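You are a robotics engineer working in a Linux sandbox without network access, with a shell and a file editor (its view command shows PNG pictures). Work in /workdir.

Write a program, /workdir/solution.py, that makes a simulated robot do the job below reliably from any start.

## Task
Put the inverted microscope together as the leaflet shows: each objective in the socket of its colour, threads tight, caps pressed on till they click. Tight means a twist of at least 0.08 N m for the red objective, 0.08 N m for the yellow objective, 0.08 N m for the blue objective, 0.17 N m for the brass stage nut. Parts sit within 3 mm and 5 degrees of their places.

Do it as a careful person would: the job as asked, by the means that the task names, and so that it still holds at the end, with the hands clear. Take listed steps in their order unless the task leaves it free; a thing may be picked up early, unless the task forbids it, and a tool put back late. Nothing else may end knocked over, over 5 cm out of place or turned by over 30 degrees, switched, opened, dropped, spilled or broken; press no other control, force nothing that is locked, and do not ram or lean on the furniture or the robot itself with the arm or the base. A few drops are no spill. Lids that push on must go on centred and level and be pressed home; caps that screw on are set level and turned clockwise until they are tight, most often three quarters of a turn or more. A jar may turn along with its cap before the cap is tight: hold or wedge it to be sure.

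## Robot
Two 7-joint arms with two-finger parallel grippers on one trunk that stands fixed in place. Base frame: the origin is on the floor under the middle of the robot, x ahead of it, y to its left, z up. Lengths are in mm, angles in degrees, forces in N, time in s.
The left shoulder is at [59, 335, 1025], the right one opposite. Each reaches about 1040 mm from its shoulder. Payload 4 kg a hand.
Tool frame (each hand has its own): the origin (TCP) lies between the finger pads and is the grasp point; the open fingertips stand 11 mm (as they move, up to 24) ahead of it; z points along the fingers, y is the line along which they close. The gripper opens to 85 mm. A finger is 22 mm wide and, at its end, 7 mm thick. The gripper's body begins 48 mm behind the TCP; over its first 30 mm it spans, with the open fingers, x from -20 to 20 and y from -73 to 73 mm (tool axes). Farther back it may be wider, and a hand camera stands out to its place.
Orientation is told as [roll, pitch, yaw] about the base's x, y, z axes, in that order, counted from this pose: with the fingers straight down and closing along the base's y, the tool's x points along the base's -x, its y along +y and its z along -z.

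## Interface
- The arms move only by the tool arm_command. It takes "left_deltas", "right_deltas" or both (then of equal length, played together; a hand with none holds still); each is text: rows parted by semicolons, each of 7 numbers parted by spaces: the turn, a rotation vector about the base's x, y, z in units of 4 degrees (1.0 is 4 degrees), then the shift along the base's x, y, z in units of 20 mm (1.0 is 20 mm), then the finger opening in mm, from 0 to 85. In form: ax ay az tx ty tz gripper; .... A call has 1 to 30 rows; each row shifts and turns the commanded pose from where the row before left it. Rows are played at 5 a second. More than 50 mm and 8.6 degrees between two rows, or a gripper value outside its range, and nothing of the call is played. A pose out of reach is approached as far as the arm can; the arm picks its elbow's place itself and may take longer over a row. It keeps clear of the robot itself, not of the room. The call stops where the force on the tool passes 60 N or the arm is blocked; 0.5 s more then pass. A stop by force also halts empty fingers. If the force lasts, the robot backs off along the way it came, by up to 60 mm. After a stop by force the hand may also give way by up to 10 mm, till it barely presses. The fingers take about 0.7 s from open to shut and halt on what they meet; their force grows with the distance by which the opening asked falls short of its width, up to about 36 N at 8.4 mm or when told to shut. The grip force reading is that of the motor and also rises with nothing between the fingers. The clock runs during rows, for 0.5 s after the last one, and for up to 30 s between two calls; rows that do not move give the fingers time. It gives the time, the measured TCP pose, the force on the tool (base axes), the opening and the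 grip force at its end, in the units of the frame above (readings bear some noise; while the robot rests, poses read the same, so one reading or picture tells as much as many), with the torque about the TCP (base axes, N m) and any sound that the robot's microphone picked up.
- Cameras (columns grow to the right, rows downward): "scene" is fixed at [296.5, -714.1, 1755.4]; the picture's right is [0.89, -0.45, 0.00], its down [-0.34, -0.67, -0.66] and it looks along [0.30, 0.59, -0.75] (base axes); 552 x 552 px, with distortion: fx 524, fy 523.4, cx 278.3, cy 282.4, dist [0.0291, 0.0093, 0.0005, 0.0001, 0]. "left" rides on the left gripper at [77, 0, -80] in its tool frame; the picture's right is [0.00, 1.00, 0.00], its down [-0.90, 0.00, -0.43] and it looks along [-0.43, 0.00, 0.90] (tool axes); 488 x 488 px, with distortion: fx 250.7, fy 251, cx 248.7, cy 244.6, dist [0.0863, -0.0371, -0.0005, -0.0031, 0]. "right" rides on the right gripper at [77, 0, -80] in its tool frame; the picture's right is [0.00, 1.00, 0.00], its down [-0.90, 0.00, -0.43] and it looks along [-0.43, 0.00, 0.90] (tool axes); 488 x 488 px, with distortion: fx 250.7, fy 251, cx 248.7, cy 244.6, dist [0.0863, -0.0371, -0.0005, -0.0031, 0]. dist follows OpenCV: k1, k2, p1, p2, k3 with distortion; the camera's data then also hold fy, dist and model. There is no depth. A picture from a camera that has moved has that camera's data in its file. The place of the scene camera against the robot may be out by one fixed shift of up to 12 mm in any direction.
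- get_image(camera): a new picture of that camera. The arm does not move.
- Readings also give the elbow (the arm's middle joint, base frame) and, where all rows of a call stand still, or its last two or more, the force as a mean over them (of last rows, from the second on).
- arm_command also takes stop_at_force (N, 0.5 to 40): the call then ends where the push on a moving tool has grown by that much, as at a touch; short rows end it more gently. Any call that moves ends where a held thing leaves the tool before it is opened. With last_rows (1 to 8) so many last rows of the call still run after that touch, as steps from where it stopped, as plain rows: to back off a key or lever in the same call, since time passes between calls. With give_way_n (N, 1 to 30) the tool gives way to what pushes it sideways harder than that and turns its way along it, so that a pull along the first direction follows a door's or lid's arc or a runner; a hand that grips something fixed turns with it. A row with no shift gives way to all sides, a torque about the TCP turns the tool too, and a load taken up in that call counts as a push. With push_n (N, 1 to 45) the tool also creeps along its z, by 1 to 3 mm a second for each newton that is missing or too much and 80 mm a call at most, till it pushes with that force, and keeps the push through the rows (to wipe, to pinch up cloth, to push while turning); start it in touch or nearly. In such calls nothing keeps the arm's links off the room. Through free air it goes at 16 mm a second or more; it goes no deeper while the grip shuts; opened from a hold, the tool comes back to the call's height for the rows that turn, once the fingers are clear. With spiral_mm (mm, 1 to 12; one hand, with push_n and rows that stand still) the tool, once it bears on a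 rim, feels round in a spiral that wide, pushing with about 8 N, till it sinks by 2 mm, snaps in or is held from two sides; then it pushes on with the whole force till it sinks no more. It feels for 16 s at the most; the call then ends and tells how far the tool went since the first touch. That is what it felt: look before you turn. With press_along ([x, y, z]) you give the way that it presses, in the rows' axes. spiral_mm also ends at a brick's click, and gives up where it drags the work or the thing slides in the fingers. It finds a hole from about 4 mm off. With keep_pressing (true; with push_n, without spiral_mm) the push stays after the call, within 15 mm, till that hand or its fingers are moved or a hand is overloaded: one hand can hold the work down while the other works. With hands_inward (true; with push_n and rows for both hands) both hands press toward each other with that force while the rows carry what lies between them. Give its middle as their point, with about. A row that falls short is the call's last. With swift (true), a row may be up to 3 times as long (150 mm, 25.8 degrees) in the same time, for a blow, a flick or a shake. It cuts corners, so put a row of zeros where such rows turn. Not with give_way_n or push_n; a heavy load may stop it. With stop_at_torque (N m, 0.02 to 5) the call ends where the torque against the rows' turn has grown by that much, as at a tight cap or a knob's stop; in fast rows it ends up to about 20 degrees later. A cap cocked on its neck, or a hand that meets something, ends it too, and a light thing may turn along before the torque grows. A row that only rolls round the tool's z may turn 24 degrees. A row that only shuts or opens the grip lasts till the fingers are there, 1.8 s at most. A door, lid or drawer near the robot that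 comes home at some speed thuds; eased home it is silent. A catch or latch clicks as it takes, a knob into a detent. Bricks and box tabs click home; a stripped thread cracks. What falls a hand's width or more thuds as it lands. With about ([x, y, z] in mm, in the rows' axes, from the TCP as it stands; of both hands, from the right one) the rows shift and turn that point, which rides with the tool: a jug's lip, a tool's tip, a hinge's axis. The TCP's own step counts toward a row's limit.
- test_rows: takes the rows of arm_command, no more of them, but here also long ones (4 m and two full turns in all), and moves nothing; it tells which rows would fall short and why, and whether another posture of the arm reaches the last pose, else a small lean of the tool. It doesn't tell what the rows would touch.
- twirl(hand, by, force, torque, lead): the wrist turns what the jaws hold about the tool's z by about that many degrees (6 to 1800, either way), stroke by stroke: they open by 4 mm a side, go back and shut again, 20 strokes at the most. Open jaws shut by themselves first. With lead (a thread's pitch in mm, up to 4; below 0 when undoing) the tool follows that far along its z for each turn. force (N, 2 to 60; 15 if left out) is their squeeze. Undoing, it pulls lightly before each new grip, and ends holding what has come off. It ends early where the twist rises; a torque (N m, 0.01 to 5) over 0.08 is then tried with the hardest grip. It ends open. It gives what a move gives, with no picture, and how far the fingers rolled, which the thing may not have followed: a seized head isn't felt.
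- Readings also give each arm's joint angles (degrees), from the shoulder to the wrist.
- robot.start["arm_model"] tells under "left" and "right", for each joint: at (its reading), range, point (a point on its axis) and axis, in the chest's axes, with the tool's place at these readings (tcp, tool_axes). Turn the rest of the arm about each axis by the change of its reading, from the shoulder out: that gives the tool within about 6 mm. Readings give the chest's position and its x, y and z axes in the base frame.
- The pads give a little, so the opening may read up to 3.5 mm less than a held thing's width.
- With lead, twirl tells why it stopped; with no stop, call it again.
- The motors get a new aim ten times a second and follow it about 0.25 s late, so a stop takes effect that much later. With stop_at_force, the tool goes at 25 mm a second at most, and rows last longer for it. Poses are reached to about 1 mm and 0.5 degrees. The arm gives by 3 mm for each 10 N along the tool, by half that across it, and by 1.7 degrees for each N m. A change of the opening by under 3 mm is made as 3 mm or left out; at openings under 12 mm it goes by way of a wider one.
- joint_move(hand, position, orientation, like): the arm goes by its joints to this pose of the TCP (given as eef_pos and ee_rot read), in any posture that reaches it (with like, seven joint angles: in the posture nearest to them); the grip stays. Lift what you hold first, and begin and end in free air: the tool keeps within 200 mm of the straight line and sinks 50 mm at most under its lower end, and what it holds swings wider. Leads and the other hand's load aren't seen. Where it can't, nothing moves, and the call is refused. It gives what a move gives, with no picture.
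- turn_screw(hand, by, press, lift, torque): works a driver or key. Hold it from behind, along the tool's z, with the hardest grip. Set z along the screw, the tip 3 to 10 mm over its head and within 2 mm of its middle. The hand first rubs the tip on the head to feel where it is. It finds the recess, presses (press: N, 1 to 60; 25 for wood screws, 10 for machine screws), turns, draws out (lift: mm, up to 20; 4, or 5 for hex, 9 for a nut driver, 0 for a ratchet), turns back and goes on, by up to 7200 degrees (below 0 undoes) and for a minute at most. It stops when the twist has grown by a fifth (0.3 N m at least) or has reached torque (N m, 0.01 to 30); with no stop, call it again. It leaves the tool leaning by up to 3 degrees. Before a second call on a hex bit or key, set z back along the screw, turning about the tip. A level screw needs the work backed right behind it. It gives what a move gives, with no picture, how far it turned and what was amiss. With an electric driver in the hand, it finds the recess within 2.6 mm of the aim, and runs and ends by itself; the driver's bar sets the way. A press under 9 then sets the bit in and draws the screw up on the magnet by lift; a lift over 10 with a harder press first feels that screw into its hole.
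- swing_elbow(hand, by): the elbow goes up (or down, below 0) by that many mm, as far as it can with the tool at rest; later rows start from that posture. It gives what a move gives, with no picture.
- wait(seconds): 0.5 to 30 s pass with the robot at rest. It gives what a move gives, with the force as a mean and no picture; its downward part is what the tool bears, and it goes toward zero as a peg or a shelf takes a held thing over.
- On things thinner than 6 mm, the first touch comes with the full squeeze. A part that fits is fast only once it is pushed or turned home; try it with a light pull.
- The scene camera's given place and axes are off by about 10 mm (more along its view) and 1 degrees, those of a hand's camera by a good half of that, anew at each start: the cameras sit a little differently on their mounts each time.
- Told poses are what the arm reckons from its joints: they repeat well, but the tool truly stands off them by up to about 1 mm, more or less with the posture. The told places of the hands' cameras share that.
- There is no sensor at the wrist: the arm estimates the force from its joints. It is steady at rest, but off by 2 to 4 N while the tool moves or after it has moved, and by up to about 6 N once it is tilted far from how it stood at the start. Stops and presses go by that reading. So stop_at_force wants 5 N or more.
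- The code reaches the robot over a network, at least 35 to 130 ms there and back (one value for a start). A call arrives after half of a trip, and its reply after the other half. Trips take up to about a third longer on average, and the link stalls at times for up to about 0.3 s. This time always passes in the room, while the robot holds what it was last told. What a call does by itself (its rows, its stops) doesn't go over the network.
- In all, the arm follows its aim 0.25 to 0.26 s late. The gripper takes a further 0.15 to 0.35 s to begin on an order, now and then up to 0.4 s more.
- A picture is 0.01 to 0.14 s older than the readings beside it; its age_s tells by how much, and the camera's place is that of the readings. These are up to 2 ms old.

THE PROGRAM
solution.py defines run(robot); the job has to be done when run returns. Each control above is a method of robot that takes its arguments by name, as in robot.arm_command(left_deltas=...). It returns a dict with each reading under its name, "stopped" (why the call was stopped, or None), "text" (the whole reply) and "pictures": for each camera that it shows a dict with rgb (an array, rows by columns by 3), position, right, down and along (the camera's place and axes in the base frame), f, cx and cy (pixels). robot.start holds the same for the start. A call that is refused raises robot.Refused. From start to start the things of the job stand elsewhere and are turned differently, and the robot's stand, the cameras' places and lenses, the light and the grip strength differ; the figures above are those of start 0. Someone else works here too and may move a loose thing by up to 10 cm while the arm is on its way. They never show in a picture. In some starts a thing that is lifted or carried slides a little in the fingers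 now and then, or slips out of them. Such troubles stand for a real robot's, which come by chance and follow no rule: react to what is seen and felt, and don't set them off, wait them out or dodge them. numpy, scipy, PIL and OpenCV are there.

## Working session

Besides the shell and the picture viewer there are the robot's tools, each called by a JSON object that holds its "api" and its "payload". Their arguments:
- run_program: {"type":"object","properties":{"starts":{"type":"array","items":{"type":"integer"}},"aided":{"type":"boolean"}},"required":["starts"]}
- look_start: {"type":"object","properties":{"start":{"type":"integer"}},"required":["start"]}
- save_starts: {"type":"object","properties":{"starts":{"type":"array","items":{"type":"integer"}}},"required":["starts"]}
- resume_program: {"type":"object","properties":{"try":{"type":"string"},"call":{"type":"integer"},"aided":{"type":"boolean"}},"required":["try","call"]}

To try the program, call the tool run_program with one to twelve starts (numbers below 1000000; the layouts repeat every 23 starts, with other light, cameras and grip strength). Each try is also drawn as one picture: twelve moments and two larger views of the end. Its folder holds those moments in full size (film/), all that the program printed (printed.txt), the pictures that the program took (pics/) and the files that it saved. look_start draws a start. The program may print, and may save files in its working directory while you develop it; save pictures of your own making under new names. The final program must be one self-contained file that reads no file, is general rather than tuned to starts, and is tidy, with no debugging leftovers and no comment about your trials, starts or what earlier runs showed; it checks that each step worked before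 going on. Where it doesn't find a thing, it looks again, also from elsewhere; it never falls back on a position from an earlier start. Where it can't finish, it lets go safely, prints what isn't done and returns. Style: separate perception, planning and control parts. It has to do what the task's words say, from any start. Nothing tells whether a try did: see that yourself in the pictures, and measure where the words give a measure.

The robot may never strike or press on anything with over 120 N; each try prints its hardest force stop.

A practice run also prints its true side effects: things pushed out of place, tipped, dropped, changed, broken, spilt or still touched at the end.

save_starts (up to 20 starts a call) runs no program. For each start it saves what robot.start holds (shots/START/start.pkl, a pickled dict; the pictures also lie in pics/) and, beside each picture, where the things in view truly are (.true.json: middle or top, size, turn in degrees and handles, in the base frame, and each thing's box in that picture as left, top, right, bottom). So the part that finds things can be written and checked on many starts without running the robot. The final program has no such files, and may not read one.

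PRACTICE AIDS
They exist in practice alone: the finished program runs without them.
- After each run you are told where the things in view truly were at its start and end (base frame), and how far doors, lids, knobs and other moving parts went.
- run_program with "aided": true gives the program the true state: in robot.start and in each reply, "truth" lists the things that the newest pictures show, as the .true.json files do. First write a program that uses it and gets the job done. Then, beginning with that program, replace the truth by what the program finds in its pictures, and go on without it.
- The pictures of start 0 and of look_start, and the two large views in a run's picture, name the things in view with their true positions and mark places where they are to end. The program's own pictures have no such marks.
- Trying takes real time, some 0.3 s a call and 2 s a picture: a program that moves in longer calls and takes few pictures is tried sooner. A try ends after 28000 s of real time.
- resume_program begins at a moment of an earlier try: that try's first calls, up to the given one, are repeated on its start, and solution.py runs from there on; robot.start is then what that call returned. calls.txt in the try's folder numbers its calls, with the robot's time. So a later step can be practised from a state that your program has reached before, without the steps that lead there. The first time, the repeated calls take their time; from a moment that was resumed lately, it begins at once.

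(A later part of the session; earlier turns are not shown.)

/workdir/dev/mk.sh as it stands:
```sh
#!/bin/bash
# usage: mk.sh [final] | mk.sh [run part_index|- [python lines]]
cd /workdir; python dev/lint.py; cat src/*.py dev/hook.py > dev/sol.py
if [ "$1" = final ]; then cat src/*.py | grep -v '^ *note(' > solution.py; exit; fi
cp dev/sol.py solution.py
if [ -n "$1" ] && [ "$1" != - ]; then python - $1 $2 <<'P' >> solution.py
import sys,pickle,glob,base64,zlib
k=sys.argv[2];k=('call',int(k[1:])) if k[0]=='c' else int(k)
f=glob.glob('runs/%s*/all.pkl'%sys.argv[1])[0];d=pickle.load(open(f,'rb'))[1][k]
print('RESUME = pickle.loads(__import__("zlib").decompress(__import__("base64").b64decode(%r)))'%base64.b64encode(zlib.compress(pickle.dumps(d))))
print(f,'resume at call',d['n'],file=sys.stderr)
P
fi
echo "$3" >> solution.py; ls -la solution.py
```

```bash
cd /workdir && cat src/3_planning.py
```

```text
# ======================================================================================
# Planning
# ======================================================================================

REACH = 720            # how far a wrist is sent from its shoulder
TUCK = 290             # and how near, seen from above
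SPARE = 20             # how far a wrist keeps from its limits where there is a choice
SPIN_STEP = 10         # between the grasps that are tried around a round part
LEANS = range(5, 75, 5)
DRAW = 45              # how far the fingers draw back to be clear of what they held
NO_LOAD = np.zeros((0, 3))
BERTH = 15             # the room that a route leaves to each thing, unless it begins or ends nearer to it
HOVER = 8              # the gap between a part and its partner before it is lowered


def wrap(degrees):
    return (degrees + 180) % 360 - 180


def pointing(heading, lean):
    """Tool axes: fingers down, camera toward the heading, fingertips leaned the same way."""
    return turn(heading * Z) @ turn(-lean * Y) @ turn(180 * X)


def wrist(tool):
    return tool[:3, 3] - HAND * tool[:3, 2]


def elbow(side, tool):
    reach = wrist(tool) - SHOULDERS[side]
    along = (UPPER_ARM ** 2 - FOREARM ** 2 + reach @ reach) / (2 * norm(reach))
    up = unit(Z - unit(reach) * unit(reach)[2])
    return SHOULDERS[side] + unit(reach) * along + up * np.sqrt(max(UPPER_ARM ** 2 - along ** 2, 0))


def wrist_angles(side, tool):
    """How far the wrist is bent, how far downward, and how far the hand is rolled from its easiest way round."""
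    forearm = wrist(tool) - elbow(side, tool)
    below = np.cross(np.cross(Z, wrist(tool) - SHOULDERS[side]), forearm)
    return (angle(forearm, tool[:3, 2]), 90 - angle(below, tool[:3, 2]),
            angle(np.cross(tool[:3, 2], forearm), tool[:3, 1]))


def reachable(side, tool, spare=0):
    """Whether an arm takes this pose with its elbow up and its wrist within its limits, with degrees to spare."""
    reach = wrist(tool) - SHOULDERS[side]
    if norm(reach) > REACH + 1 or norm(reach[:2]) < TUCK - 1:
        return False
    bend, dip, roll = wrist_angles(side, tool)
    return dip > spare - 5 and (bend < 25 or (bend < 112 and roll < 160 - spare))


def within_reach(side, tool):
    """The pose shifted level, toward the shoulder or away from it, until the wrist can be there."""
    reach = wrist(tool) - SHOULDERS[side]
    out = np.clip(norm(reach[:2]), TUCK, np.sqrt(max(REACH ** 2 - reach[2] ** 2, 1)))
    return shift(*(unit(reach[:2]) * out - reach[:2]), 0) @ tool


def limb(side, tool, opening, load=NO_LOAD):
    """Points on the forearm, the hand and its load (given in the tool's frame), and their berths."""
    points, berths = hand_points(round(opening))
    forearm = np.linspace(wrist(tool), elbow(side, tool), 8)
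    return (np.vstack([apply(tool, np.vstack([points, load])), forearm]),
            np.r_[berths, np.zeros(len(load)), np.full(8, 65)])


def clearance(side, tool, opening, solids):
    return gap(*limb(side, tool, opening), solids)


def sweep(side, a, b):
    """Poses from a to b. The hand turns the way that keeps its camera off the shoulder's side."""
    tilts, headings = [], []
    for tool in (a, b):
        tilt, outward = tip_onto(-Z, tool[:3, 2]), bearing(wrist(tool) - SHOULDERS[side])
        tilts.append(difference(np.eye(4), tilt)[1])
        headings.append(outward + wrap(bearing((inv(tilt) @ tool)[:3, 0]) - outward))
    turning = np.hypot(headings[1] - headings[0], norm(tilts[1] - tilts[0]))
    count = int(max(norm(b[:3, 3] - a[:3, 3]) / 30, turning / 7)) + 1
    steps = zip(*(np.linspace(*ends, count + 1)[1:] for ends in ((a[:3, 3], b[:3, 3]), tilts, headings)))
    return [shift(position) @ turn(tilt) @ pointing(heading, 0) for position, tilt, heading in steps]


def route(side, start, goal, opening, solids, load):
    """Poses that lead up, across and down at the lowest clear height, or an empty hand straight; or None."""
    ends = [limb(side, end, opening, load) for end in (start, goal)]
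    wanted = [min(gap(*end, [solid], BERTH + 2) for end in ends) - 2 for solid in solids]

    def clear(pose):
        body = limb(side, pose, opening, load)
        return all(gap(*body, [solid], room) == room for solid, room in zip(solids, wanted))

    low, high = sorted([start[2, 3], goal[2, 3]])
    straight = [] if len(load) else [(low, 0)]
    for level, retreat in [*straight, *itertools.product(np.arange(high, high + 300, 35), (0, 90, 180))]:
        corners = [start, goal]
        if level > low:
            back = [-retreat * unit((end[:3, 3] - SHOULDERS[side]) * [1, 1, 0]) for end in corners]
            corners[1:1] = [within_reach(side, shift(b + (level - end[2, 3]) * Z) @ end)
                            for b, end in zip(back, corners)]
        poses = [pose if reachable(side, pose) else within_reach(side, pose)
                 for a, b in zip(corners, corners[1:]) for pose in sweep(side, a, b)][:-1]
        if all(map(clear, poses)):
            return poses + [goal]
    return None


def viewpoint(side, target, distance, solids, heading=0, lean=25):
    """A tool pose whose camera faces a point from about that far, leaned as far as reach demands."""
    outward = bearing(target - SHOULDERS[side])
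    for stretch, more in itertools.product((1, 0.8, 1.3), range(0, 50, 5)):
        axes = pointing(outward, lean + more) @ turn(-heading * Z)
        tool = shift(target - apply(axes @ CAMERA, np.array([0, -0.15, 1]) * distance * stretch)) @ axes
        tool = tool if norm((wrist(tool) - SHOULDERS[side])[:2]) > TUCK else within_reach(side, tool)
        if reachable(side, tool, SPARE) and clearance(side, tool, OPEN, solids) > 20:
            return tool
    return None


def grasp(grip, heading, lean):
    """The tool's pose in a part's frame. The pads' lowest corners come down to the grip's low end."""
    slope, rise = max(np.tan(np.radians(lean)), 1e-6), (grip.high - grip.low) / 2
    inset = (min(rise / slope, 2 * PAD * np.hypot(1, slope) - rise * slope) - rise * slope) / 2
    return (shift(grip.x, 0, grip.low) @ turn(heading * Z) @ shift(-inset, 0, 0)
            @ pointing(0, lean) @ shift(PAD, 0, -fingertip(grip.width)))


def raised(tool, part_pose, height):
    """A tool pose shifted along a part's axis."""
    return shift(height * part_pose[:3, 2]) @ tool


def lifted(tool, part):
    """A tool pose shifted as far as a part has to rise before it is carried."""
    return shift(part.kind.lift * part.up) @ tool


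def sidestep(part, solids):
    """The least shift that takes a loose part out from under whatever overhangs it."""
    skin = np.vstack([solid.surface(6) for solid in part.solids])
    column = np.vstack([skin + height * Z for height in np.linspace(2, part.kind.lift, 6)])
    steps = [np.zeros(3), *(step for radius in (8, 16, 30, 50) for step in circle(radius, 2, 0, count=8).point)]
    return next((step for step in steps if part.engaged or gap(column + step, 0, solids) > 1), steps[0])


def standoff(side, tool, part):
    """Where the hand waits and looks: clear of a part and drawn back along the fingers."""
    return within_reach(side, lifted(tool, part) @ shift(0, 0, -35))


@dataclass
class Hold:
    """A way to have a part in the hand."""
    side: str
    grip: Grip
    grasp: np.ndarray        # the tool's pose in the part's frame
    cost: float
    stroke: float = 0        # how far the hand can turn the part clockwise from here


def on_top(kind, hold):
    """The tool's pose in a part's frame with the axes of a hold, and the fingertips' edge on the top's middle."""
    axes = shift(-hold.grasp[:3, 3]) @ hold.grasp
    return shift(0, 0, kind.height) @ axes @ shift(PAD, 0, -fingertip(kind.rim))


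def grasps(kind, grip, lean):
    """The grasps on a part, keyed by heading and by the spin that leaves the part looking the same."""
    spins = range(0, 360, 360 // kind.symmetry if kind.symmetry else SPIN_STEP)
    skin = np.vstack([hand_points(round(opening))[0] for opening in (grip.wide, grip.loose)])
    return {(heading, spin): turn(spin * Z) @ grasp(grip, heading, lean) for heading in grip.headings
            if grip.through or gap(apply(grasp(grip, heading, lean), skin), 0, kind.solids) > 1 for spin in spins}


def holds(side, pose, grip, options, lift, opening, solids):
    """Those grasps on a part at a pose that the arm reaches, also when shifted by `lift`, with room to spare."""
    found = {}
    for key, option in options.items():
        tool = pose @ option
        if reachable(side, tool) and reachable(side, shift(lift) @ tool):
            room = min(clearance(side, shift(lift * share) @ tool, opening, solids) for share in (0, 0.5))
            sideways = abs(wrap(bearing(tool[:3, 0]) - bearing(pose[:3, 3] - SHOULDERS[side])))
            stiff = max(15 - wrist_angles(side, tool)[1], 0)
            if room > 1:
                found[key] = Hold(side, grip, option, 60 / min(room, 15) + sideways / 25 + stiff)
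    return found


def with_strokes(found):
    """Rate holds by how far they can turn on through the neighbouring ones."""
    for (heading, spin), hold in found.items():
        while hold.stroke < 120 and (heading, (spin - hold.stroke - SPIN_STEP) % 360) in found:
            hold.stroke += SPIN_STEP
    return {key: replace(hold, cost=hold.cost + 1500 / hold.stroke)
            for key, hold in found.items() if hold.stroke >= 30}


def plan_transfer(part, solids):
    """The cheapest pair of matching holds, at the part's pose and at its place; or None."""
    kind, engaged, least, best = part.kind, part.engaged, np.inf, None
    for (rank, grip), lean, side in itertools.product(enumerate(kind.grips), LEANS, SHOULDERS):
        effort = 20 * rank + abs(lean - 8)
        if lean > grip.lean or effort + 8 > least:
            continue
        options = grasps(kind, grip, lean)
        places = holds(side, part.place, grip, options, (kind.entry + HOVER) * part.place[:3, 2], grip.loose, solids)
        if kind.fastening == "screw":
            places = with_strokes(places)
        picks = holds(side, part.pose, grip, options, kind.lift * part.up, grip.wide, solids) if places else {}
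        wariness = {key: part.wariness(pick.grasp) for key, pick in picks.items()}
        for (a, pick), (b, place) in itertools.product(picks.items(), places.items()):
            swing = angle((part.pose @ pick.grasp)[:3, 1], (part.place @ place.grasp)[:3, 1])
            cost = effort + pick.cost + place.cost + swing / 30 + wariness[a]
            if (a == b if engaged else a[0] == b[0]) and cost < least:
                least, best = cost, (pick, place)
    return best


def pad_places(kind, width, frame):
    """Where in a frame the tool may stand so that both pads bear on a part, and how weak each such grasp is."""
    steps = np.arange(-39, 40, 1.5)
    cells = np.stack(np.meshgrid(steps, 0, steps, indexing="ij"), -1).reshape(-1, 3)

    def inside(y):
        return np.min([solid.distance(apply(frame, cells + y * Y)) for solid in kind.solids], 0) < 0

    def under_pad(weights, size):
        return cv2.boxFilter(1.0 * weights.reshape(len(steps), -1), -1, size, normalize=False,
                             borderType=cv2.BORDER_CONSTANT).ravel()

    bear = inside(width / 2 - 0.6) & inside(0.6 - width / 2)
    area, lever = under_pad(bear, (17, 11)), under_pad(bear * norm(apply(frame, cells) - kind.middle, axis=1), (17, 11))
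    firm = (area > 9.5) & (under_pad(inside(width / 2 + 1) | inside(-width / 2 - 1), (23, 17)) < 0.5)
    return cells[firm] + (14.5 - fingertip(width)) * Z, (400 + 20 * lever[firm] / area[firm]) / area[firm]


def jaw_lines(kind):
    """The lines along which jaws may close on a part, each as a width and a frame whose y axis it is."""
    for solid in kind.solids:
        if solid.round:
            yield from ((2 * solid.half[0], solid.pose @ turn(spin * Z)) for spin in range(0, 360, 30))
        else:
            for (axis, half), way in itertools.product(zip(np.eye(3), solid.half), (1, -1)):
                yield 2 * half, solid.pose @ tip_onto(Y, way * axis + 1e-6)
    if not kind.symmetry:
        yield from ((kind.height, shift(0, 0, kind.height / 2) @ turn(way * 90 * X)) for way in (1, -1))


@lru_cache(maxsize=1)
def jaw_frames(kind):
    """All tool axes whose jaws close on a part, as (width, frame, places in it, their weakness)."""
    frames = [(width, frame @ turn(pitch * Y))
              for width, frame in jaw_lines(kind) if width < 65 for pitch in range(0, 360, 6)]
    found = [(width, frame, *pad_places(kind, width, frame)) for width, frame in frames]
    return [entry for entry in found if len(entry[2])]


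def headroom(kind, width, frame, places, sole):
    """How far the hand, at each of some places in a frame, is off the ground while a part rests on a sole."""
    points, berths = hand_points(round(width))
    return (norm(sole) - (apply(frame, places) - kind.middle) @ unit(sole)
            - (points @ (unit(sole) @ frame[:3, :3]) + berths).max())


def pinches(kind, pose, soles):
    """Grasps on a part as it lies, as (cost, grip, grasp, a sole that it can be set down on)."""
    down, found = -pose[2, :3], []
    ground = down * ((kind.hull - kind.middle) @ down).max()
    spins = [turn(spin * Z) for spin in range(0, 360, 360 if kind.symmetry or abs(down[2]) < 0.99 else 30)]
    for width, frame, places, costs in jaw_frames(kind):
        room = headroom(kind, width, frame, places, ground)
        for sole in soles if room.max() > 2 else ():
            free = headroom(kind, width, frame, places, sole) > 2
            slant = max(angle(frame[:3, 2], way) / 10 + 12 * abs(frame[:3, 1] @ unit(way)) for way in (ground, sole))
            for best in {np.where(free & (room > margin), costs, np.inf).argmin() for margin in (2, 8)}:
                if free[best] and room[best] > 2:
                    grip, tool = replace(kind.grips[0], width=width), frame @ shift(places[best])
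                    found += [(costs[best] + slant, grip, spin @ tool, apply(spin, sole))
                              for spin in (spins if norm(sole[:2]) > 1 else spins[:1])]
    return found


def can_grasp(hold, part, solids):
    """Whether a hand can slide into a hold along its fingers, and lift the part from there."""
    tool = part.pose @ hold.grasp
    way = [tool @ shift(0, 0, -back) for back in (0, DRAW / 2, DRAW)]
    return (all(reachable(hold.side, pose, SPARE) for pose in (*way, lifted(tool, part)))
            and all(clearance(hold.side, pose, hold.grip.loose, part.solids + solids) > 1.5 for pose in way)
            and clearance(hold.side, lifted(tool, part), hold.grip.width, solids) > 2)


def shifts(part, soles, spots, solids):
    """Ways to take a part as it lies and set it down on one of some soles, as (hold, goal); the best first."""
    kind, known = part.kind, set()
    options = sorted(pinches(kind, part.pose, soles), key=lambda pinch: pinch[0] + part.wariness(pinch[2]))
    for (cost, grip, option, sole), side in itertools.product(options, SHOULDERS):
        hold, rest = Hold(side, grip, option, cost), kind.resting(sole)
        if not can_grasp(hold, part, solids):
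            continue
        heading = bearing((rest @ option)[:3, 1]) + 90
        goals = [shift(spot) @ turn((bearing(spot - SHOULDERS[side]) + aside - heading) * Z) @ rest
                 for spot in spots for aside in (60, -60, 90, -90, 30, -30, 120, -120, 0)]
        for goal in [part.home, *goals] if kind.stand and tilt(rest) < 1 else goals:
            key = (*np.round(goal[:3, 3] / 60), *np.round(goal[:3, 2] * 1.4), *np.round(unit(sole) * kind.symmetry))
            if key not in known and can_grasp(hold, replace(part, pose=goal), solids) and (
                    goal is part.home or gap(apply(goal, kind.hull), 0, solids) > 5):
                known.add(key)
                yield hold, goal


def plan_righting(part, spots, solids):
    """The next shift that brings a part nearer to standing where it can be taken to its place; or None."""
    def last(pose):
        moves = shifts(replace(part, pose=pose), part.kind.footings, spots, solids)
        return next((move for move in itertools.islice(moves, 60)
                     if plan_transfer(replace(part, pose=move[1]), solids)), None)

    def halfway():
        soles = sorted(part.kind.soles, key=lambda sole: abs(angle(sole, -Z) - 85))
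        return (move for sole in soles for move in itertools.islice(shifts(part, [sole], spots, solids), 10))

    return last(part.pose) or next((move for move in halfway() if last(move[1])), None) or next(halfway(), None)
```

```bash
cd /workdir && cat src/4_control.py
```

```text
# ======================================================================================
# Control
# ======================================================================================

LEVEL_TOOL = np.diag([-1.0, 1, -1])        # the tool's axes where its angles read zero
PITCH = 1                                  # of all threads
TIGHT = 0.23                               # N m; a good margin over the tightest that is asked for
STIFFNESS = 1.25                           # N for each mm that the aim lies beyond a rigid thing
PECKS = [(0, 0)] + [point[:2] for r, count in ((1.2, 6), (2.4, 10)) for point in circle(r, 0, 0, count=count).point]


class Setback(Exception):
    """A step went wrong in a way that another attempt may mend."""


class NoWay(Setback):
    """A hand cannot get to a pose, though it has met nothing."""


class Arm:
    """One arm with its gripper and camera. `aim` follows the pose that the robot was last told."""

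    def __init__(self, robot, side):
        self.robot, self.side = robot, side
        self.reading = robot.start
        self.aim, self.opening = self.pose, OPEN
        self.mount = np.zeros(6)
        self.clicks = 0

    def read(self, name):
        return np.array(self.reading[f"{self.side}_{name}"], float)

    @property
    def pose(self):
        pose = shift(self.read("eef_pos"))
        pose[:3, :3] = Rotation.from_euler("xyz", self.read("ee_rot"), degrees=True).as_matrix() @ LEVEL_TOOL
        return pose

    @property
    def width(self):
        return float(self.read("gripper_width"))

    @property
    def twisted(self):
        """Whether the arm has left the posture that the planning counts on."""
        joints = self.read("joint angles")
        return joints[1] < -20 or abs(joints[2]) > 90 or abs(joints[4]) > 110 or joints[5] < -10

    def call(self, control, **arguments):
        try:
            self.reading = control(**arguments)
        except self.robot.Refused as refusal:
            self.aim = self.pose
            raise Setback(f"the robot refused a move: {refusal}") from refusal
        self.clicks += any(sound in str(self.reading.get("heard")) for sound in ("snap", "click"))

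    def look(self):
        picture = self.robot.get_image(camera=self.side)["pictures"][self.side]
        return View(picture, self.mount, self.pose, self.width)

    def play(self, steps, **options):
        """Go through steps, each a pose or an opening of the jaws. Tells whether the arm was stopped."""
        rows, path = [], [self.aim]
        for step in steps:
            pose, self.opening = (self.aim, step) if np.isscalar(step) else (step, self.opening)
            offset, rotation = difference(self.aim, pose)
            count = int(max(norm(offset) / 48, norm(rotation) / 8.4)) + 1
            numbers = [*(rotation / count / 4), *(offset / count / 20), self.opening]
            rows += [" ".join(f"{number:.4f}" for number in numbers)] * count
            path += between(self.aim, pose, np.linspace(0.1, 1, 10))
            self.aim = pose
        for first in range(0, len(rows), 30):
            options[f"{self.side}_deltas"] = ";".join(rows[first:first + 30])
            self.call(self.robot.arm_command, **options)
            if self.reading["stopped"] or "push_n" in options:
                marks = apply(self.pose, 50 * np.eye(3))
                on_path = min(path, key=lambda pose: norm(apply(pose, 50 * np.eye(3)) - marks))
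                self.aim = on_path if "row's line" in self.reading["text"] else self.pose
                break
        return bool(self.reading["stopped"])

    def move(self, poses):
        """Go through free air and come to rest."""
        if self.play([*poses, poses[-1]]):
            raise Setback(f"the {self.side} arm was stopped: {self.reading['stopped']}")
        offset, rotation = difference(self.aim, self.pose)
        self.aim, = between(self.aim, self.pose, [1 if norm(offset) > 1.5 or norm(rotation) > 1 else 0.25])
        if norm(offset) > 12 or norm(rotation) > 5:
            raise NoWay(f"the {self.side} arm fell short of its aim")

    def line(self, goal, step):
        """Poses on the straight way to a goal."""
        count = int(norm(goal[:3, 3] - self.aim[:3, 3]) / step) + 1
        return between(self.aim, goal, np.arange(1, count + 1) / count)

    def settle(self, goal, held):
        """Bring a frame that rides on the tool to a pose, and again until it stands well on that pose's z axis."""
        tool = goal @ inv(held)
        self.move(self.line(tool, 15))
        for _ in range(4):
            offset, rotation = difference(self.pose @ held, goal)
            if norm(np.cross(offset, goal[:3, 2])) < 0.45 and norm(rotation) < 0.5:
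                break
            self.move([raised(tool, goal, 2), tool])

    def touch(self, goal, step, force):
        """Go straight toward a pose until the tool meets that force. Tells whether it did."""
        return self.play(self.line(goal, step), stop_at_force=force)

    def jaws(self, opening):
        self.play([opening])

    def holds(self, grip):
        return grip.fits(self.width) and self.read("finger_force") > 1.2

    def regrip(self, poses, grip):
        if self.play([grip.loose, *poses, poses[-1], grip.shut]):
            raise Setback(f"the {self.side} arm was stopped: {self.reading['stopped']}")

    def feel_for_hole(self, direction, force):
        self.play([self.aim] * 2, push_n=force, spiral_mm=4, press_along=direction.tolist())

    def unwind(self, goal):
        """Go to a pose by the joints, into the posture that the planning counts on."""
        angles = Rotation.from_matrix(goal[:3, :3] @ LEVEL_TOOL).as_euler("xyz", degrees=True)
        self.call(self.robot.joint_move, hand=self.side, position=goal[:3, 3].tolist(),
                  orientation=angles.tolist(), like=[0, 5, 0, 70, 0, 80, 0])
        self.aim = self.pose


def insert(arm, goal, held, kind):
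    """Lower a held part along its axis until it bears on its seat or on the start of its fastening.

    Where it lands on the rim, a short part is slid round until it drops in. A long one would only
    tilt in the fingers, so it is lifted and tried again a little to the side.
    """
    axis, short, entry, travel = goal[:3, 2], norm(held[:3, 3]) < 100, kind.entry, kind.travel

    def proud():
        return (arm.pose @ held - goal)[:3, 3] @ axis - travel

    for aside in PECKS[::3] if short else PECKS:
        arm.settle(goal @ shift(*aside, entry + 4), held)
        arm.touch(goal @ shift(*aside, travel - 12) @ inv(held), 2.5, 6 + kind.drag)
        note("insert", proud(), (inv(goal) @ arm.pose @ held)[:2, 3])
        if proud() > 2 and (short or proud() < entry - 5):
            arm.feel_for_hole(-axis, 12)
            note("after spiral", proud(), (inv(goal) @ arm.pose @ held)[:2, 3])
        if proud() < -7:
            raise Setback("it met nothing where its seat should be")
        if proud() < 3:
            return
    raise Setback("it does not go in")


def screw_down(arm, frame, travel, hold):
    """Turn a held part clockwise about a frame's z axis, stroke by stroke, until it is tight.

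    The torque reading is rough, so the thread counts as tight only once it has stopped several
    strokes in a row at their start; many, if the hand has not yet gone through all its turns.
    """
    start, turned, refusals = arm.pose, 0, 0

    def arc(first, last):
        return [about(frame, shift(0, 0, -min((turned + a) / 360 * PITCH, travel)) @ turn(-a * Z)) @ start
                for a in np.linspace(first, last, int(abs(last - first) / 8.3) + 2)[1:]]

    while turned < 360 * (travel / PITCH + 3):
        bearing_down = shift(-2 * frame[:3, 2] * (turned == 0))
        stopped = arm.play([bearing_down @ pose for pose in arc(0, hold.stroke)], stop_at_torque=TIGHT)
        done = max(-difference(start, arm.pose)[1] @ frame[:3, 2], 0.1)
        refusals = (refusals + 1 if done < 40 else 1) if stopped else 0
        note("stroke", turned, done) if refusals > 1 else 0
        if refusals >= (3 if turned > 360 * travel / PITCH else 7):
            return
        turned += done
        arm.regrip(arc(done, 0), hold.grip)
        if not arm.holds(hold.grip):
            raise Setback("it got away from the fingers")
    raise Setback("its thread does not get tight")


def press(arm, axis, limit, depth):
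    """Push against an axis, up to a force or a depth, until there is a click. Tells whether there was.

    Under load the arm strays to the side, so each step also steers it back.
    """
    start, bias, clicks = arm.pose, arm.read("ft_force"), arm.clicks
    for _ in range(14):
        force, moved = arm.read("ft_force"), (arm.pose - start)[:3, 3]
        missing = limit - force @ axis
        if arm.clicks > clicks or missing < 2.5 or -moved @ axis > depth:
            break
        back = 0.8 * np.cross(axis, np.cross(axis, moved - (force - bias) / STIFFNESS))
        arm.play(arm.line(shift(back - min(missing, 6) / STIFFNESS * axis) @ arm.aim, 2.5))
    note("press", (arm.pose - start)[:3, 3] @ axis, arm.read("ft_force") @ axis, arm.clicks > clicks)
    arm.play(arm.line(arm.pose, 10))
    return arm.clicks > clicks


def press_on_top(arm, pose, tool):
    """Press a cap with the fingertips, `tool` being the hand's pose on it. Tells whether it clicked."""
    axis, home, clicks = pose[:3, 2], pose @ tool, arm.clicks
    arm.settle(pose @ shift(0, 0, 7), inv(tool))
    arm.touch(raised(home, pose, -10), 2.5, 6)
    note("top", (arm.pose - home)[:3, 3] @ axis)
    if arm.clicks == clicks and (arm.pose - home)[:3, 3] @ axis > -3.5:
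        press(arm, axis, 54, 8)
    arm.play(arm.line(raised(home, pose, 8), 8))
    return arm.clicks > clicks
```

```bash
cd /workdir && cat src/5_job.py
```

```text
# ======================================================================================
# The job
# ======================================================================================

REST = {"left": shift(450, 480, 1200) @ pointing(15, 15), "right": shift(450, -480, 1200) @ pointing(-15, 15)}
WORKPLACE = shift(650, 0, BENCH)           # the middle of the stretch of bench that the arms reach
WAYS = {"right": -1, "left": 1}
ATTEMPTS = 6                               # how many setbacks a part may have
STEPS = 16                                 # and how often it is taken up in all


class Workshop:
    """What is known of the bench, and how the hands get about on it to learn more."""

    def __init__(self, robot):
        self.robot = robot
        self.arms = {side: Arm(robot, side) for side in WAYS}
        self.base, self.parts = leaflet()
        self.fixtures = [solid.at(WORKPLACE) for solid in (BENCH_TOP, UNSEEN)]
        self.easel = WORKPLACE @ EASEL_AT
        self.surveys = 0
        self.album = []                      # pictures of the bench as it was at first

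    def solids(self, but=None):
        return [solid for thing in [self.base, *self.parts] if thing is not but for solid in thing.solids]

    def stands(self):
        """The rack, the rest and the holder, placed by the parts that were found in them."""
        kept = [part for part in self.parts if part.home is not None]
        stands = [solid.at(part.home) for part in kept for solid in part.kind.stand]
        feet = [part.home[:3, 3] for part in kept if part.kind.level == STOPPER.level]
        if feet:
            stands.append(RACK.at(shift(np.mean(feet, 0)) @ turn(bearing(feet[-1] - feet[0]) * Z)))
        return stands

    def obstacles(self, but=None):
        return self.solids(but) + self.stands() + self.fixtures + [EASEL.at(self.easel)]

    def free_spots(self, part):
        """A few places on the bench, between those where things were kept, with room to set a part down."""
        homes = [other.home[:3, 3] for other in self.parts if other.home is not None]
        spots = [np.r_[(a + b)[:2] / 2, BENCH] for a, b in itertools.combinations_with_replacement(homes, 2)]
        solids, size = self.obstacles(part), norm(part.kind.hull - part.kind.middle, axis=1).max()
        solids, rated, chosen = [solid for solid in solids if solid.pose[2, 3] > BENCH], [], []
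        for spot in spots:
            stretch = min(abs(norm(spot - shoulder) - 540) for shoulder in SHOULDERS.values())
            rated.append((stretch / 8 + norm(spot - part.pose[:3, 3]) / 15 - gap(spot[None], size, solids, 45), spot))
        for _, spot in sorted(rated, key=lambda r: r[0]):
            if all(norm(spot - other) > 60 for other in chosen):
                chosen.append(spot)
        return chosen[:5]

    def perches(self, part):
        """A cloud of the points at which the middle of a fallen part may be: just off the bench or other things."""
        axes = np.arange(-200, 330, 6), np.arange(-620, 620, 6), np.arange(8, 190, 9)
        points = apply(self.base.pose, np.stack(np.meshgrid(*axes), -1).reshape(-1, 3))
        room = points[:, 2] - BENCH
        for solid in self.solids(part) + self.stands():
            room = np.minimum(room, solid.distance(points))
        return points[(room > 3) & (room < max(norm(part.kind.soles, axis=1)) + 5)]

    def travel(self, arm, goal, part=None, held=None):
        """Take a hand to a pose around all obstacles; gently if it carries a part, whose pose in it is `held`."""
        load = apply(held, part.kind.hull) if part else NO_LOAD
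        poses = route(arm.side, arm.pose, goal, max(arm.opening, arm.width), self.obstacles(part), load)
        if poses is None:
            raise NoWay(f"there is no clear way for the {arm.side} hand")
        shares = (0.5, 1) if part else (1,)
        arm.move([pose for a, b in zip([arm.aim, *poses], poses) for pose in between(a, b, shares)])

    def use(self, side):
        """The arm of that side in a sound posture, with the other one out of its way."""
        for arm in self.arms.values():
            if arm.twisted:
                with suppress(Setback):
                    self.travel(arm, REST[arm.side])
                arm.unwind(REST[arm.side])
            elif arm.side != side and norm((arm.pose - REST[arm.side])[:3, 3]) > 20:
                self.travel(arm, REST[arm.side])
        return self.arms.get(side)

    def look_from(self, arm, tool):
        """A list with a picture taken at a pose of the tool, or an empty one if the hand cannot get there."""
        if tool is not None and clearance(arm.side, tool, OPEN, self.obstacles()) > BERTH:
            with suppress(NoWay):
                arm.opening = OPEN
                self.travel(arm, tool)
                return [arm.look()]
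        return []

    def look_at(self, arm, target, distance, *angles):
        return self.look_from(arm, viewpoint(arm.side, target, distance, self.obstacles(), *angles))

    def overviews(self):
        """Pictures of the whole workplace: first the scene camera's, then the hands'."""
        yield View(self.robot.get_image(camera="scene")["pictures"]["scene"], np.zeros(6))
        for y, (side, way) in itertools.product((100, 350), WAYS.items()):
            yield from self.look_at(self.use(side), apply(WORKPLACE, (0, y * way, 0)), 420, 0, 30)

    def find_base(self):
        sightings = (spot_base(view, WORKPLACE[:2, 3], (250, 500)) for view in self.overviews())
        self.base.pose = next((pose for pose in sightings if pose is not None), None)
        if self.base.pose is None:
            raise Setback("the microscope's base is nowhere to be seen")

    def calibrate(self, arm):
        """Learn how a hand's camera sits on its mount, and where the base is, from views of the base."""
        views, sightings = [], []
        for x, y, heading, lean in ((20, 0, 100, 25), (-10, -100, 45, 30), (-40, 0, 0, 45),
                                    (-10, 100, -45, 30), (20, 0, -100, 25), (60, 0, 0, 20)):
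            for view in self.look_at(arm, apply(self.base.pose, (x, y, 90)), 260, heading, lean):
                pose = spot_base(view, self.base.pose[:2, 3], (90, 90))
                if pose is not None:
                    views.append(view)
                    sightings.append(pose)
        if len(views) < 3:
            raise Setback(f"the {arm.side} camera does not make out the microscope's base")
        self.base.pose = fit_mount(views, sightings)
        self.base.views += views

    def chart(self, side):
        """A chart of the bench on one side of the base. Each survey takes it from other places."""
        arm, way, views = self.use(side), WAYS[side], []
        aside = apply(turn(137 * self.surveys * Z), 50 * X * (self.surveys > 0))
        for x, y, z, heading in ((70, 170, 140, 0), (50, 240, 0, 60), (-70, 310, 0, 0), (50, 380, 0, -60)):
            views += self.look_at(arm, apply(self.base.pose, aside + (x, y * way, z)), 340 - z / 2, heading * way, 20)
        return Chart(views, self.base.pose @ shift(10, 340 * way, 0), (260, 270))

    def survey(self):
        """Look the bench over: forget the parts that are gone, and find those that stand as they are kept."""
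        charts, loose = [self.chart(side) for side in WAYS], [part for part in self.parts if not part.done]
        self.surveys += 1
        self.easel = spot_easel(charts[-1].views, self.base.pose)
        for part in (part for part in loose if part.pose is not None):
            views = min(charts, key=lambda chart: norm((chart.frame - part.pose)[:3, 3])).views
            part.pose = fit(part.kind, part.pose, views, FLAT, (2, 2), self.solids(part))
            if support(part.kind, part.pose, views, self.solids(part)) < SEEN:
                note("gone", part.kind.name, part.pose[:3, 3])
                part.lose()
        for bar in (0.8, SEEN):
            kinds = dict.fromkeys(part.kind for part in loose if part.pose is None)
            matches = [(share, pose, kind) for kind in kinds for chart in charts
                       for share, pose in chart.find(kind, [*self.solids(), EASEL.at(self.easel)]) if share > bar]
            matches.sort(key=lambda match: (match[2] is STOPPER, -match[0]))    # any dark bore looks like the stopper
            for share, pose, kind in matches:
                part = next((p for p in loose if p.kind is kind and p.pose is None), None)
                if part and gap(apply(pose, [(0, 0, kind.height / 2)]), 0, self.solids()) > 6:
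                    part.pose, part.home = pose, pose if part.home is None else part.home
                    note("found", kind.name, share, pose[:3, 3]) if share < .85 or self.surveys > 1 else 0
        return [view for chart in charts for view in chart.views]

    def scenery(self, part):
        """All that shows in a picture beside a part."""
        patches = [patch.at(other.pose) for other in self.parts for patch in other.kind.patches
                   if other is not part and other.pose is not None]
        return self.solids(part) + self.stands() + patches + [EASEL.at(self.easel)]

    def examine(self, part):
        """Look at a part from close by and all round, and correct its pose. Gives the merit of that pose."""
        middle, views = apply(part.pose, part.kind.middle), []
        sides = sorted(WAYS, key=lambda side: abs(norm(middle - SHOULDERS[side]) - 580))
        for side, angles in itertools.product(sides, ((130, 20), (70, 5), (0, -5), (-70, 5), (-130, 20), (0, 35))):
            if len(views) < 5:
                views += self.look_at(self.use(side), middle, 160 + part.kind.radius, *angles)
        if len(views) < 2:
            return 0
        search = Search(part.kind, views, self.scenery(part))
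        for _ in range(3):
            merit, part.pose = search.best(apply(part.pose, part.kind.middle), part.pose)
            if merit > SURE:
                break
        part.examined = True
        note("examined", part.kind.name, len(views), merit, part.pose[:3, 3], tilt(part.pose))
        if part.engaged:
            part.pose = shift((part.pose - part.place)[:3, 3]) @ part.place
        return merit

    def leads(self, part, search):
        """Poses that a lost part may have, the likeliest first, each with the merit that would settle the matter."""
        if part.pose is not None:
            yield part.pose, LIKELY + 0.05
        if norm((part.trail - part.place)[:3, 3]) < part.kind.entry + 40:
            yield part.place, SURE
        below = apply(lowered(part.kind, part.trail, search.known), part.kind.middle)
        rated = [search.best(seed, part.trail) for seed in (below, *search.seeds(self.perches(part), below, 5))]
        note("leads", *[(round(float(m), 2), p[:3, 3].round().tolist()) for m, p in rated])
        rated.sort(key=lambda pair: part.doubt(pair[1]) - pair[0])
        yield from ((pose, SURE) for _, pose in rated[:4])

    def trace(self, part, views):
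        """Find a lost part in whatever pose it lies: roughly in wide views, then from close by."""
        search, found = Search(part.kind, views, self.scenery(part)), []
        for pose, enough in self.leads(part, search):
            if all(norm((pose - other)[:3, 3]) > 20 for _, other in found):
                part.pose = pose
                merit = self.examine(part) + 0.2 * search.agreement(part.pose) - 0.05 - part.doubt(part.pose)
                note("in all", merit)
                found.append((merit, part.pose))
                if merit > enough:
                    break
        merit, pose = max(found, key=lambda pair: pair[0])
        part.pose, part.trail = (pose, None) if merit > LIKELY else (None, part.trail)

    def retake_album(self):
        """New pictures from the places of the first ones, each of which knows what has changed in it."""
        ignored = [solid.at(pose) for part in self.parts for pose in (part.home, part.pose) if pose is not None
                   for solid in part.kind.solids]
        for (side, arm), earlier in itertools.product(self.arms.items(), self.album):
            for view in self.look_from(self.use(side), earlier.tool) if earlier.mount is arm.mount else ():
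                view.compare(earlier, ignored)
                yield view

    def look_again(self):
        """Survey the bench anew, and trace each part that has been lost."""
        views = self.survey()
        lost = [part for part in self.parts if part.trail is not None]
        if any(part.pose is None for part in lost):
            views = [*self.retake_album(), *views[self.surveys % 2::2]]
        for part in sorted(lost, key=lambda part: (part.pose is None, -part.kind.radius)):
            self.trace(part, views)

    def take_stock(self):
        """Find the base and all parts."""
        for arm in self.arms.values():
            with suppress(Setback):
                arm.unwind(REST[arm.side])
        self.find_base()
        self.fixtures = [solid.at(self.base.pose) for solid in (BENCH_TOP, UNSEEN)]
        self.easel = self.base.pose @ EASEL_AT
        for side in ("left", "right"):
            self.calibrate(self.use(side))
        while self.surveys < 3 and any(part.pose is None for part in self.parts):
            self.album = self.survey()
        self.fixtures = [BENCH_TOP.at(self.base.pose)]
        for side, x in itertools.product(reversed(WAYS), (-150, 60)):
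            self.album += self.look_at(self.use(side), apply(self.base.pose, (x, 0, 50)), 330, 0, 20)

    def measure(self, arm, thing):
        """Refine the pose of a thing in the microscope by the camera of the hand that will work on it."""
        if sum(view.mount is arm.mount for view in thing.views) < 2:
            top = apply(thing.pose, thing.kind.edges.point.mean(0))
            thing.views += self.look_at(arm, top, 170, 30) + self.look_at(arm, top, 170, -30)
        views = [view for view in thing.views if view.mount is arm.mount]
        if views:
            thing.pose = fit(thing.kind, thing.pose, views, FLAT, (4, 2, 2), self.solids(thing))


class Handling:
    """A hand's dealings with one part, from the grasp to the release."""

    def __init__(self, shop, part, pick):
        self.shop, self.part, self.kind = shop, part, part.kind
        self.pick, self.grip, self.arm = pick, pick.grip, shop.use(pick.side)
        self.origin = part.pose
        self.held = None                     # the part's pose in the tool's frame, while it is in the hand

    def close_on(self, tool):
        """Go gently to a pose around the part, and shut the jaws."""
        arm = self.arm
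        if arm.touch(tool, 4, 8) and norm((arm.pose - tool)[:3, 3]) > 2.5:
            raise Setback("the fingers met something on their way to it")
        arm.jaws(self.grip.shut)
        note("width", arm.width, arm.read("finger_force"))
        if not arm.holds(self.grip):
            raise Setback("the fingers did not close on it")

    def take_over(self, pose):
        self.origin = self.part.pose = pose
        self.part.misses.clear()
        self.held = along_pads(inv(self.arm.pose) @ pose @ self.pick.grasp) @ inv(self.pick.grasp)

    def lift(self):
        arm, aside = self.arm, sidestep(self.part, self.shop.solids(self.part))
        if aside.any():
            note("sidestep", aside)
            arm.move(arm.line(shift(aside) @ arm.aim, 4))
        arm.move(arm.line(lifted(arm.aim, self.part), 8))

    def carry(self, tool):
        self.shop.travel(self.arm, within_reach(self.arm.side, tool), self.part, self.held)
        if not self.arm.holds(self.grip):
            raise Setback("it slipped out of the fingers")

    def put_down(self, goal):
        """Carry the part over a pose and lower it until it rests."""
        arm, tool = self.arm, goal @ inv(self.held)
        self.carry(shift(0, 0, self.kind.lift) @ tool)
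        arm.touch(shift(0, 0, -15) @ tool, 2.5, 6)
        note("put down", (arm.pose - tool)[:3, 3])
        if self.kind.level and (arm.pose - tool)[2, 3] > 3:
            arm.feel_for_hole(-Z, 8)
        self.part.pose, self.held = goal, None

    def let_go(self):
        """Open the jaws and draw the fingers back the way they point."""
        self.arm.jaws(self.grip.loose)
        self.arm.move(self.arm.line(within_reach(self.arm.side, self.arm.pose @ shift(0, 0, -DRAW)), 8))

    def back_out(self):
        """After a setback, put a part that is still held back where it came from, and get the hand clear."""
        arm, part = self.arm, self.part
        note("back out", arm.look() and "", __import__("sys").exception())
        if self.held is not None:
            part.pose = arm.pose @ self.held
            away = within_reach(arm.side, shift((self.kind.entry + HOVER) * part.up) @ arm.pose)
            try:
                if arm.holds(self.grip) and not arm.touch(away, 4, 15):
                    self.put_down(part.home if replace(part, pose=self.origin).engaged else self.origin)
            except Setback:
                if arm.holds(self.grip):
                    arm.touch(shift(0, 0, BENCH - arm.pose[2, 3]) @ arm.pose, 4, 8)
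                part.pose = arm.pose @ self.held
        self.let_go()

    def perform(self):
        try:
            self.work()
        except Setback:
            self.part.fumbles.append(self.origin @ self.pick.grasp)
            self.back_out()
            raise
        self.let_go()
        self.inspect()


class Righting(Handling):
    """Takes a part as it lies and sets it down in a better pose."""

    def __init__(self, shop, part, pick, goal):
        super().__init__(shop, part, pick)
        self.goal = goal
        note("righting", pick.side, pick.grip.width, pick.cost, 90 - angle((part.pose @ pick.grasp)[:3, 0], Z), 90 - angle((goal @ pick.grasp)[:3, 0], Z), goal[:3, 3], tilt(goal))

    def work(self):
        tool = self.part.pose @ self.pick.grasp
        self.arm.opening = self.grip.loose
        self.shop.travel(self.arm, tool @ shift(0, 0, -DRAW))
        self.close_on(tool)
        self.take_over(self.part.pose)
        self.lift()
        self.put_down(self.goal)

    def inspect(self):
        if self.shop.examine(self.part) < LIKELY:
            raise Setback("it did not stay where it was set down")


class Fitting(Handling):
    """Takes a part to its place and fastens it there."""

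    def __init__(self, shop, part, pick, place):
        super().__init__(shop, part, pick)
        shop.measure(self.arm, part.parent)
        self.place, self.goal = place, part.place @ place.grasp @ inv(pick.grasp)
        self.clicks = self.arm.clicks
        note("plan", pick.side, angle(pick.grasp[:3, 2], -Z), bearing((part.pose @ pick.grasp)[:, 0]), bearing((part.place @ place.grasp)[:, 0]), place.stroke, pick.cost, place.cost)

    def work(self):
        arm, kind, goal = self.arm, self.kind, self.goal
        on_thread = kind.fastening == "screw" and self.part.engaged
        first_view = self.take()
        if not on_thread:
            self.lift()
            self.carry(raised(goal @ inv(self.held), goal, kind.entry + HOVER + 20))
            self.held = track_in_hand(kind, self.held, first_view, arm.look())
            arm.move(arm.line(raised(goal @ inv(self.held), goal, kind.entry + HOVER), 10))
            insert(arm, goal, self.held, kind)
        if kind.fastening == "screw":
            screw_down(arm, shift((arm.pose @ self.held - goal)[:3, 3]) @ goal, kind.travel, self.place)
        self.part.pose, self.held = goal @ turn(-kind.sag * Y), None
        if kind.fastening == "click":
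            self.click()

    def take(self):
        """Look at the part from close by and close the jaws on it. Gives a picture of it in the grip."""
        arm, part, kind, pose = self.arm, self.part, self.kind, self.part.pose
        arm.opening = self.grip.loose if part.engaged else self.grip.wide
        self.shop.travel(arm, standoff(arm.side, pose @ self.pick.grasp, part))
        if not part.engaged:
            views, screens = [arm.look()], self.shop.solids(part)
            seen = fit(kind, pose, views, FLAT, (7, 4, 2, 2), screens)
            note("close look", support(kind, seen, views, screens), seen[:3, 3], (seen - part.pose)[:2, 3])
            if support(kind, seen, views, screens) > SEEN:
                pose = seen
            elif not part.examined:
                raise Setback("it is no longer where it was")
        arm.move(arm.line(lifted(pose @ self.pick.grasp, part), 15))
        self.close_on(pose @ self.pick.grasp)
        view, model = arm.look(), squeezed(kind, inv(self.pick.grasp), arm.width)
        self.take_over(fit(model, pose, [view], (0.3, 0.3, 0.01, 0.01, 0.01, 0.3), (5, 3, 2)))
        return view

    def click(self):
        """Press a held cap home: in the grip as far as that holds, then with the fingertips on its top."""
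        arm, kind, pose = self.arm, self.kind, self.part.pose
        if arm.clicks == self.clicks:
            press(arm, pose[:3, 2], 0.9 * arm.read("finger_force"), 2.5)
        arm.jaws(self.grip.loose)
        if arm.clicks > self.clicks:
            return
        arm.move(arm.line(raised(arm.pose, pose, kind.height - self.grip.low + 8), 8))
        arm.jaws(kind.rim)
        if not any(press_on_top(arm, pose, on_top(kind, self.place)) for _ in range(3)):
            raise Setback("it does not click")

    def let_go(self):
        """Open the jaws a little and lift them off the part."""
        arm, part = self.arm, self.part
        arm.jaws(max(self.grip.loose, arm.opening))
        arm.move([*arm.line(within_reach(arm.side, lifted(arm.pose, part)), 8), standoff(arm.side, arm.pose, part)])

    def inspect(self):
        """See that the part sits in its place, unless its click has told so; twice if the first look leaves doubt."""
        part, screens = self.part, self.shop.solids(self.part)
        if self.kind.fastening != "click":
            part.views = [self.arm.look()]
            part.pose = fit(self.kind, part.pose, part.views, FLAT, screens=screens)
            note("inspect", support(self.kind, part.pose, part.views, screens), (part.pose - part.place)[:3, 3])
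            if not support(self.kind, part.pose, part.views, screens) > SEEN:
                self.shop.measure(self.arm, part)
                note("again", support(self.kind, part.pose, part.views, screens), (part.pose - part.place)[:3, 3])
            if not (support(self.kind, part.pose, part.views, screens) > GLIMPSED and part.within(2.5)):
                part.lose()
                raise Setback("it does not sit in its place")
        part.done = True


def next_step(shop, part):
    """What to do with a part: fit it if it stands ready, else right it, else fit it as it lies."""
    if part.pose is None:
        raise Setback("it is nowhere to be seen")
    part.misses.append(part.pose)
    solids = shop.obstacles(part)
    transfer = plan_transfer(part, solids)
    ready = part.engaged or any(angle(sole, -part.pose[2, :3]) < 5 for sole in [-Z, *part.kind.footings])
    move = None if ready and transfer else plan_righting(part, shop.free_spots(part), solids)
    if move:
        return Righting(shop, part, *move)
    if transfer:
        return Fitting(shop, part, *transfer)
    raise Setback("no hand can take it from where it lies")


def install(shop, part):
    """Put one part in its place. After a setback it is looked for anew, unless it is known to be in its socket."""
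    setbacks, unsure = 0, part.pose is None
    for _ in range(STEPS):
        try:
            if unsure:
                part.lose()
                shop.look_again()
                part.done = part.kind.fastening == "set" and part.within(2.5)
            unsure = part.engaged
            if not part.done:
                next_step(shop, part).perform()
        except Setback as setback:
            print(f"{part.kind.name}: {setback}")
            setbacks, unsure = setbacks + 1, unsure or not part.engaged
        if part.done:
            return
        if setbacks == ATTEMPTS:
            break
    raise Setback(f"the {part.kind.name} could not be put in its place")


def run(robot):
    shop = Workshop(robot)
    try:
        shop.take_stock()
        for part in shop.parts:
            install(shop, part)
    except Setback as setback:
        print(f"Giving up: {setback}")
    with suppress(Setback):
        shop.use(None)
    left = [part.kind.name for part in shop.parts if not part.done]
    print("Not done: " + ", ".join(left) if left else "The microscope is assembled.")
```

```bash
cd /workdir/dev && cat mild.py; cat ed.py; cat tab.py; cat nn.sh; cat lg.sh; cat odd.py; cat b3.py; cat cs.py; ./mk.sh; df -h /workdir | tail -1; du -sh ../runs
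```

```text
_inst2 = _install
def _install(job, part):
    """drop the part on purpose, then recover it and (if FIT) install it"""
    i = job.parts.index(part); rng = np.random.default_rng(int(job.base.pose[1, 3] * 100) % 9999 + i)
    if i not in DROP:
        if FIT: _inst2(job, part)
        return
    if not FIT: part.parent, part.seat = job.base, inv(job.base.pose) @ part.place
    try:
        a = Fitting(job, part, *plan_transfer(part, job.obstacles(part))); arm = a.arm
        a.take(); a.lift()
        for tries in range(300):
            tl = rng.uniform(0, 22)
            d = apply(turn(rng.uniform(0, 360) * Z), X)
            t = shift(*rng.uniform(-9, 9, 2), rng.uniform(0, 15) + tries / 10) @ about(shift(arm.pose[:3, 3]), turn(tl * d)) @ arm.pose
            if reachable(arm.side, t, SPARE) and gap(*limb(arm.side, t, 70, apply(a.held, part.kind.hull)), job.obstacles(part)) > 5: break
        job.travel(arm, t, part, a.held); arm.play([min(arm.width + 25, 85)] * 12); part.pose = arm.pose @ a.held; part.lose()
    except Setback as e: note('drop failed', str(e)); part.lose()
    try: _inst2(job, part)
    except Ready: note('READY')
    except Setback: note('FAILED'); part.trail = None; part.done = True
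class Ready(Exception): pass
_ns = next_step
def next_step(job, part):
    s = _ns(job, part)
    if not FIT and isinstance(s, Fitting):
        try: s.take()
        finally: s.let_go()
        raise Ready
    return s
def sub(f,a,b):
    f='/workdir/src/'+{'h':'0_head','m':'1_models','p':'2_perception','l':'3_planning','c':'4_control','j':'5_job'}[f]+'.py' if len(f)==1 else f
    s=open(f).read();assert s.count(a)==1,(f,a,s.count(a));open(f,'w').write(s.replace(a,b))
import sys,glob
for f in sorted(sum([glob.glob(f'../runs/{a}*/notes.txt') for a in sys.argv[1:]],[])):
    out=[]
    for b in open(f).read().split('== ')[1:]:
        out.append(b.split()[0]+':'+'r'*b.count('put down')+'x'*b.count('back out')+'F'*b.count('FAILED'))
    print(f.split('/')[2],' '.join(o for o in out if o[-1]!=':'))
#!/bin/bash
# nn.sh RUN width "start part"...
r=$1; w=$2; shift; shift
for a in "$@"; do python notes.py ${r}_start${a% *} r ${a#* } | sed -E 's/(grey eyecup|green filter|black socket stopper|(red|yellow|blue) objective|brass stage nut|pink culture dish|lamp pillar|condenser|eyepiece) //g; s/\| easel [^|]*//g; s/\[ /[/g; s/ \]/]/g; s/([0-9]\.[0-9])[0-9]([] ])/\1\2/g; s/\| exam /#/g; s/\| TRUE tilt/T/g; s/examined/ex/g' | cut -c1-$w; done
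#!/bin/bash
awk -v a=$2 -v b=$3 '$1+0>=a && $1+0<=b' /workdir/runs/$1/log.txt | sed 's/; the commanded pose is now the measured one//; s/stop_at_force/saf/; s/stopped in //' | cut -c1-${4:-200}
import sys,glob,re
# list the marginal events of runs
for f in sorted(sum([glob.glob(f'../runs/{a}*/notes.txt') for a in sys.argv[1:]],[])):
    part='';out=[]
    for l in open(f):
        w=l.split()
        if w[0]=='==': part=w[1];continue
        s=re.sub(r'\s+',' ',l.strip());num=[float(x) for x in re.findall(r'-?\d+\.?\d*',s)]
        bad=(w[0] in('sidestep','after','back','again','gone','found','examined','righting','put','FAILED','READY','leads','drop','TRUE') or (w[0]=='insert' and abs(num[0])>2) or (w[0]=='close' and not (num[0]>.75 and 'nan' not in s)) or (w[0]=='inspect' and not(num[0]>.65 and 'nan' not in s))
             or (w[0]=='in' and num[1]>max(.55,num[0]+.25)) or (w[0]=='!' and 'snap' not in s and 'since the first' not in s) or (w[0]=='press' and (num[1]>36 or (w[-1]=='False' and part!='12'))) or (w[0]=='stroke' and num[1]>30))
        if bad: out.append(part+' '+s[:110])
    print(f.split('/')[2],'\n  '+'\n  '.join(out))
from tr import *
import os
# cache exam/trace cases of runs as one small file each
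os.makedirs('case',exist_ok=True)
def strip(d): return dict(d,things=[(a,b,[]) for a,b,c in d['things']])
for r in sorted(glob.glob('../runs/%s*'%sys.argv[1])):
    r=r.split('/')[-1]
    for w,src in (('e',exams),('t',traces)):
        for n,shop,p,V,t,d in src(r): pickle.dump((n,strip(d),[v.p for v in V],t),open('case/%s_%d_%s.pkl'%(w,d['part'],n[1:]),'wb'))
from ex import *
def case(f):
    n,d,P,t=pickle.load(open(f if f.endswith('pkl') else glob.glob('case/?_*_%s.pkl'%f)[0],'rb'))
    shop=mkshop(d);m={h:a.mount for h,a in shop.arms.items()};return n[1:],shop,shop.parts[d['part']],[mkview(q,m) for q in P],t,d
def allcases(w,i): return (case(f) for f in sorted(glob.glob('case/%s_%d_*.pkl'%(w,i))))
def centre(K,q): return apply(q,(K.hull.max(0)+K.hull.min(0))/2)
if __name__=='__main__':
    ims=[];L=[];k=int(sys.argv[1]);z=float(sys.argv[2])
    for a in sys.argv[3:]:
        n,shop,p,V,t,d=case(a)
        for j,v in enumerate((V[::2]+V[1::2])[:k]): ims.append(crop(v,t['centre'] if t else apply(d['pose'],p.kind.middle),max(p.kind.radius,p.kind.height/2)*z,size=200,gam=.75));L.append(n[3:]+(' t%d'%t['tilt'] if t else '') if j==0 else '')
    sheet(ims,6,'a',L)
-rw-r--r-- 1 agent agent 111116 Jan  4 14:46 solution.py
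/dev/vda        252G   17G   65G  21% /
12G	../runs
```

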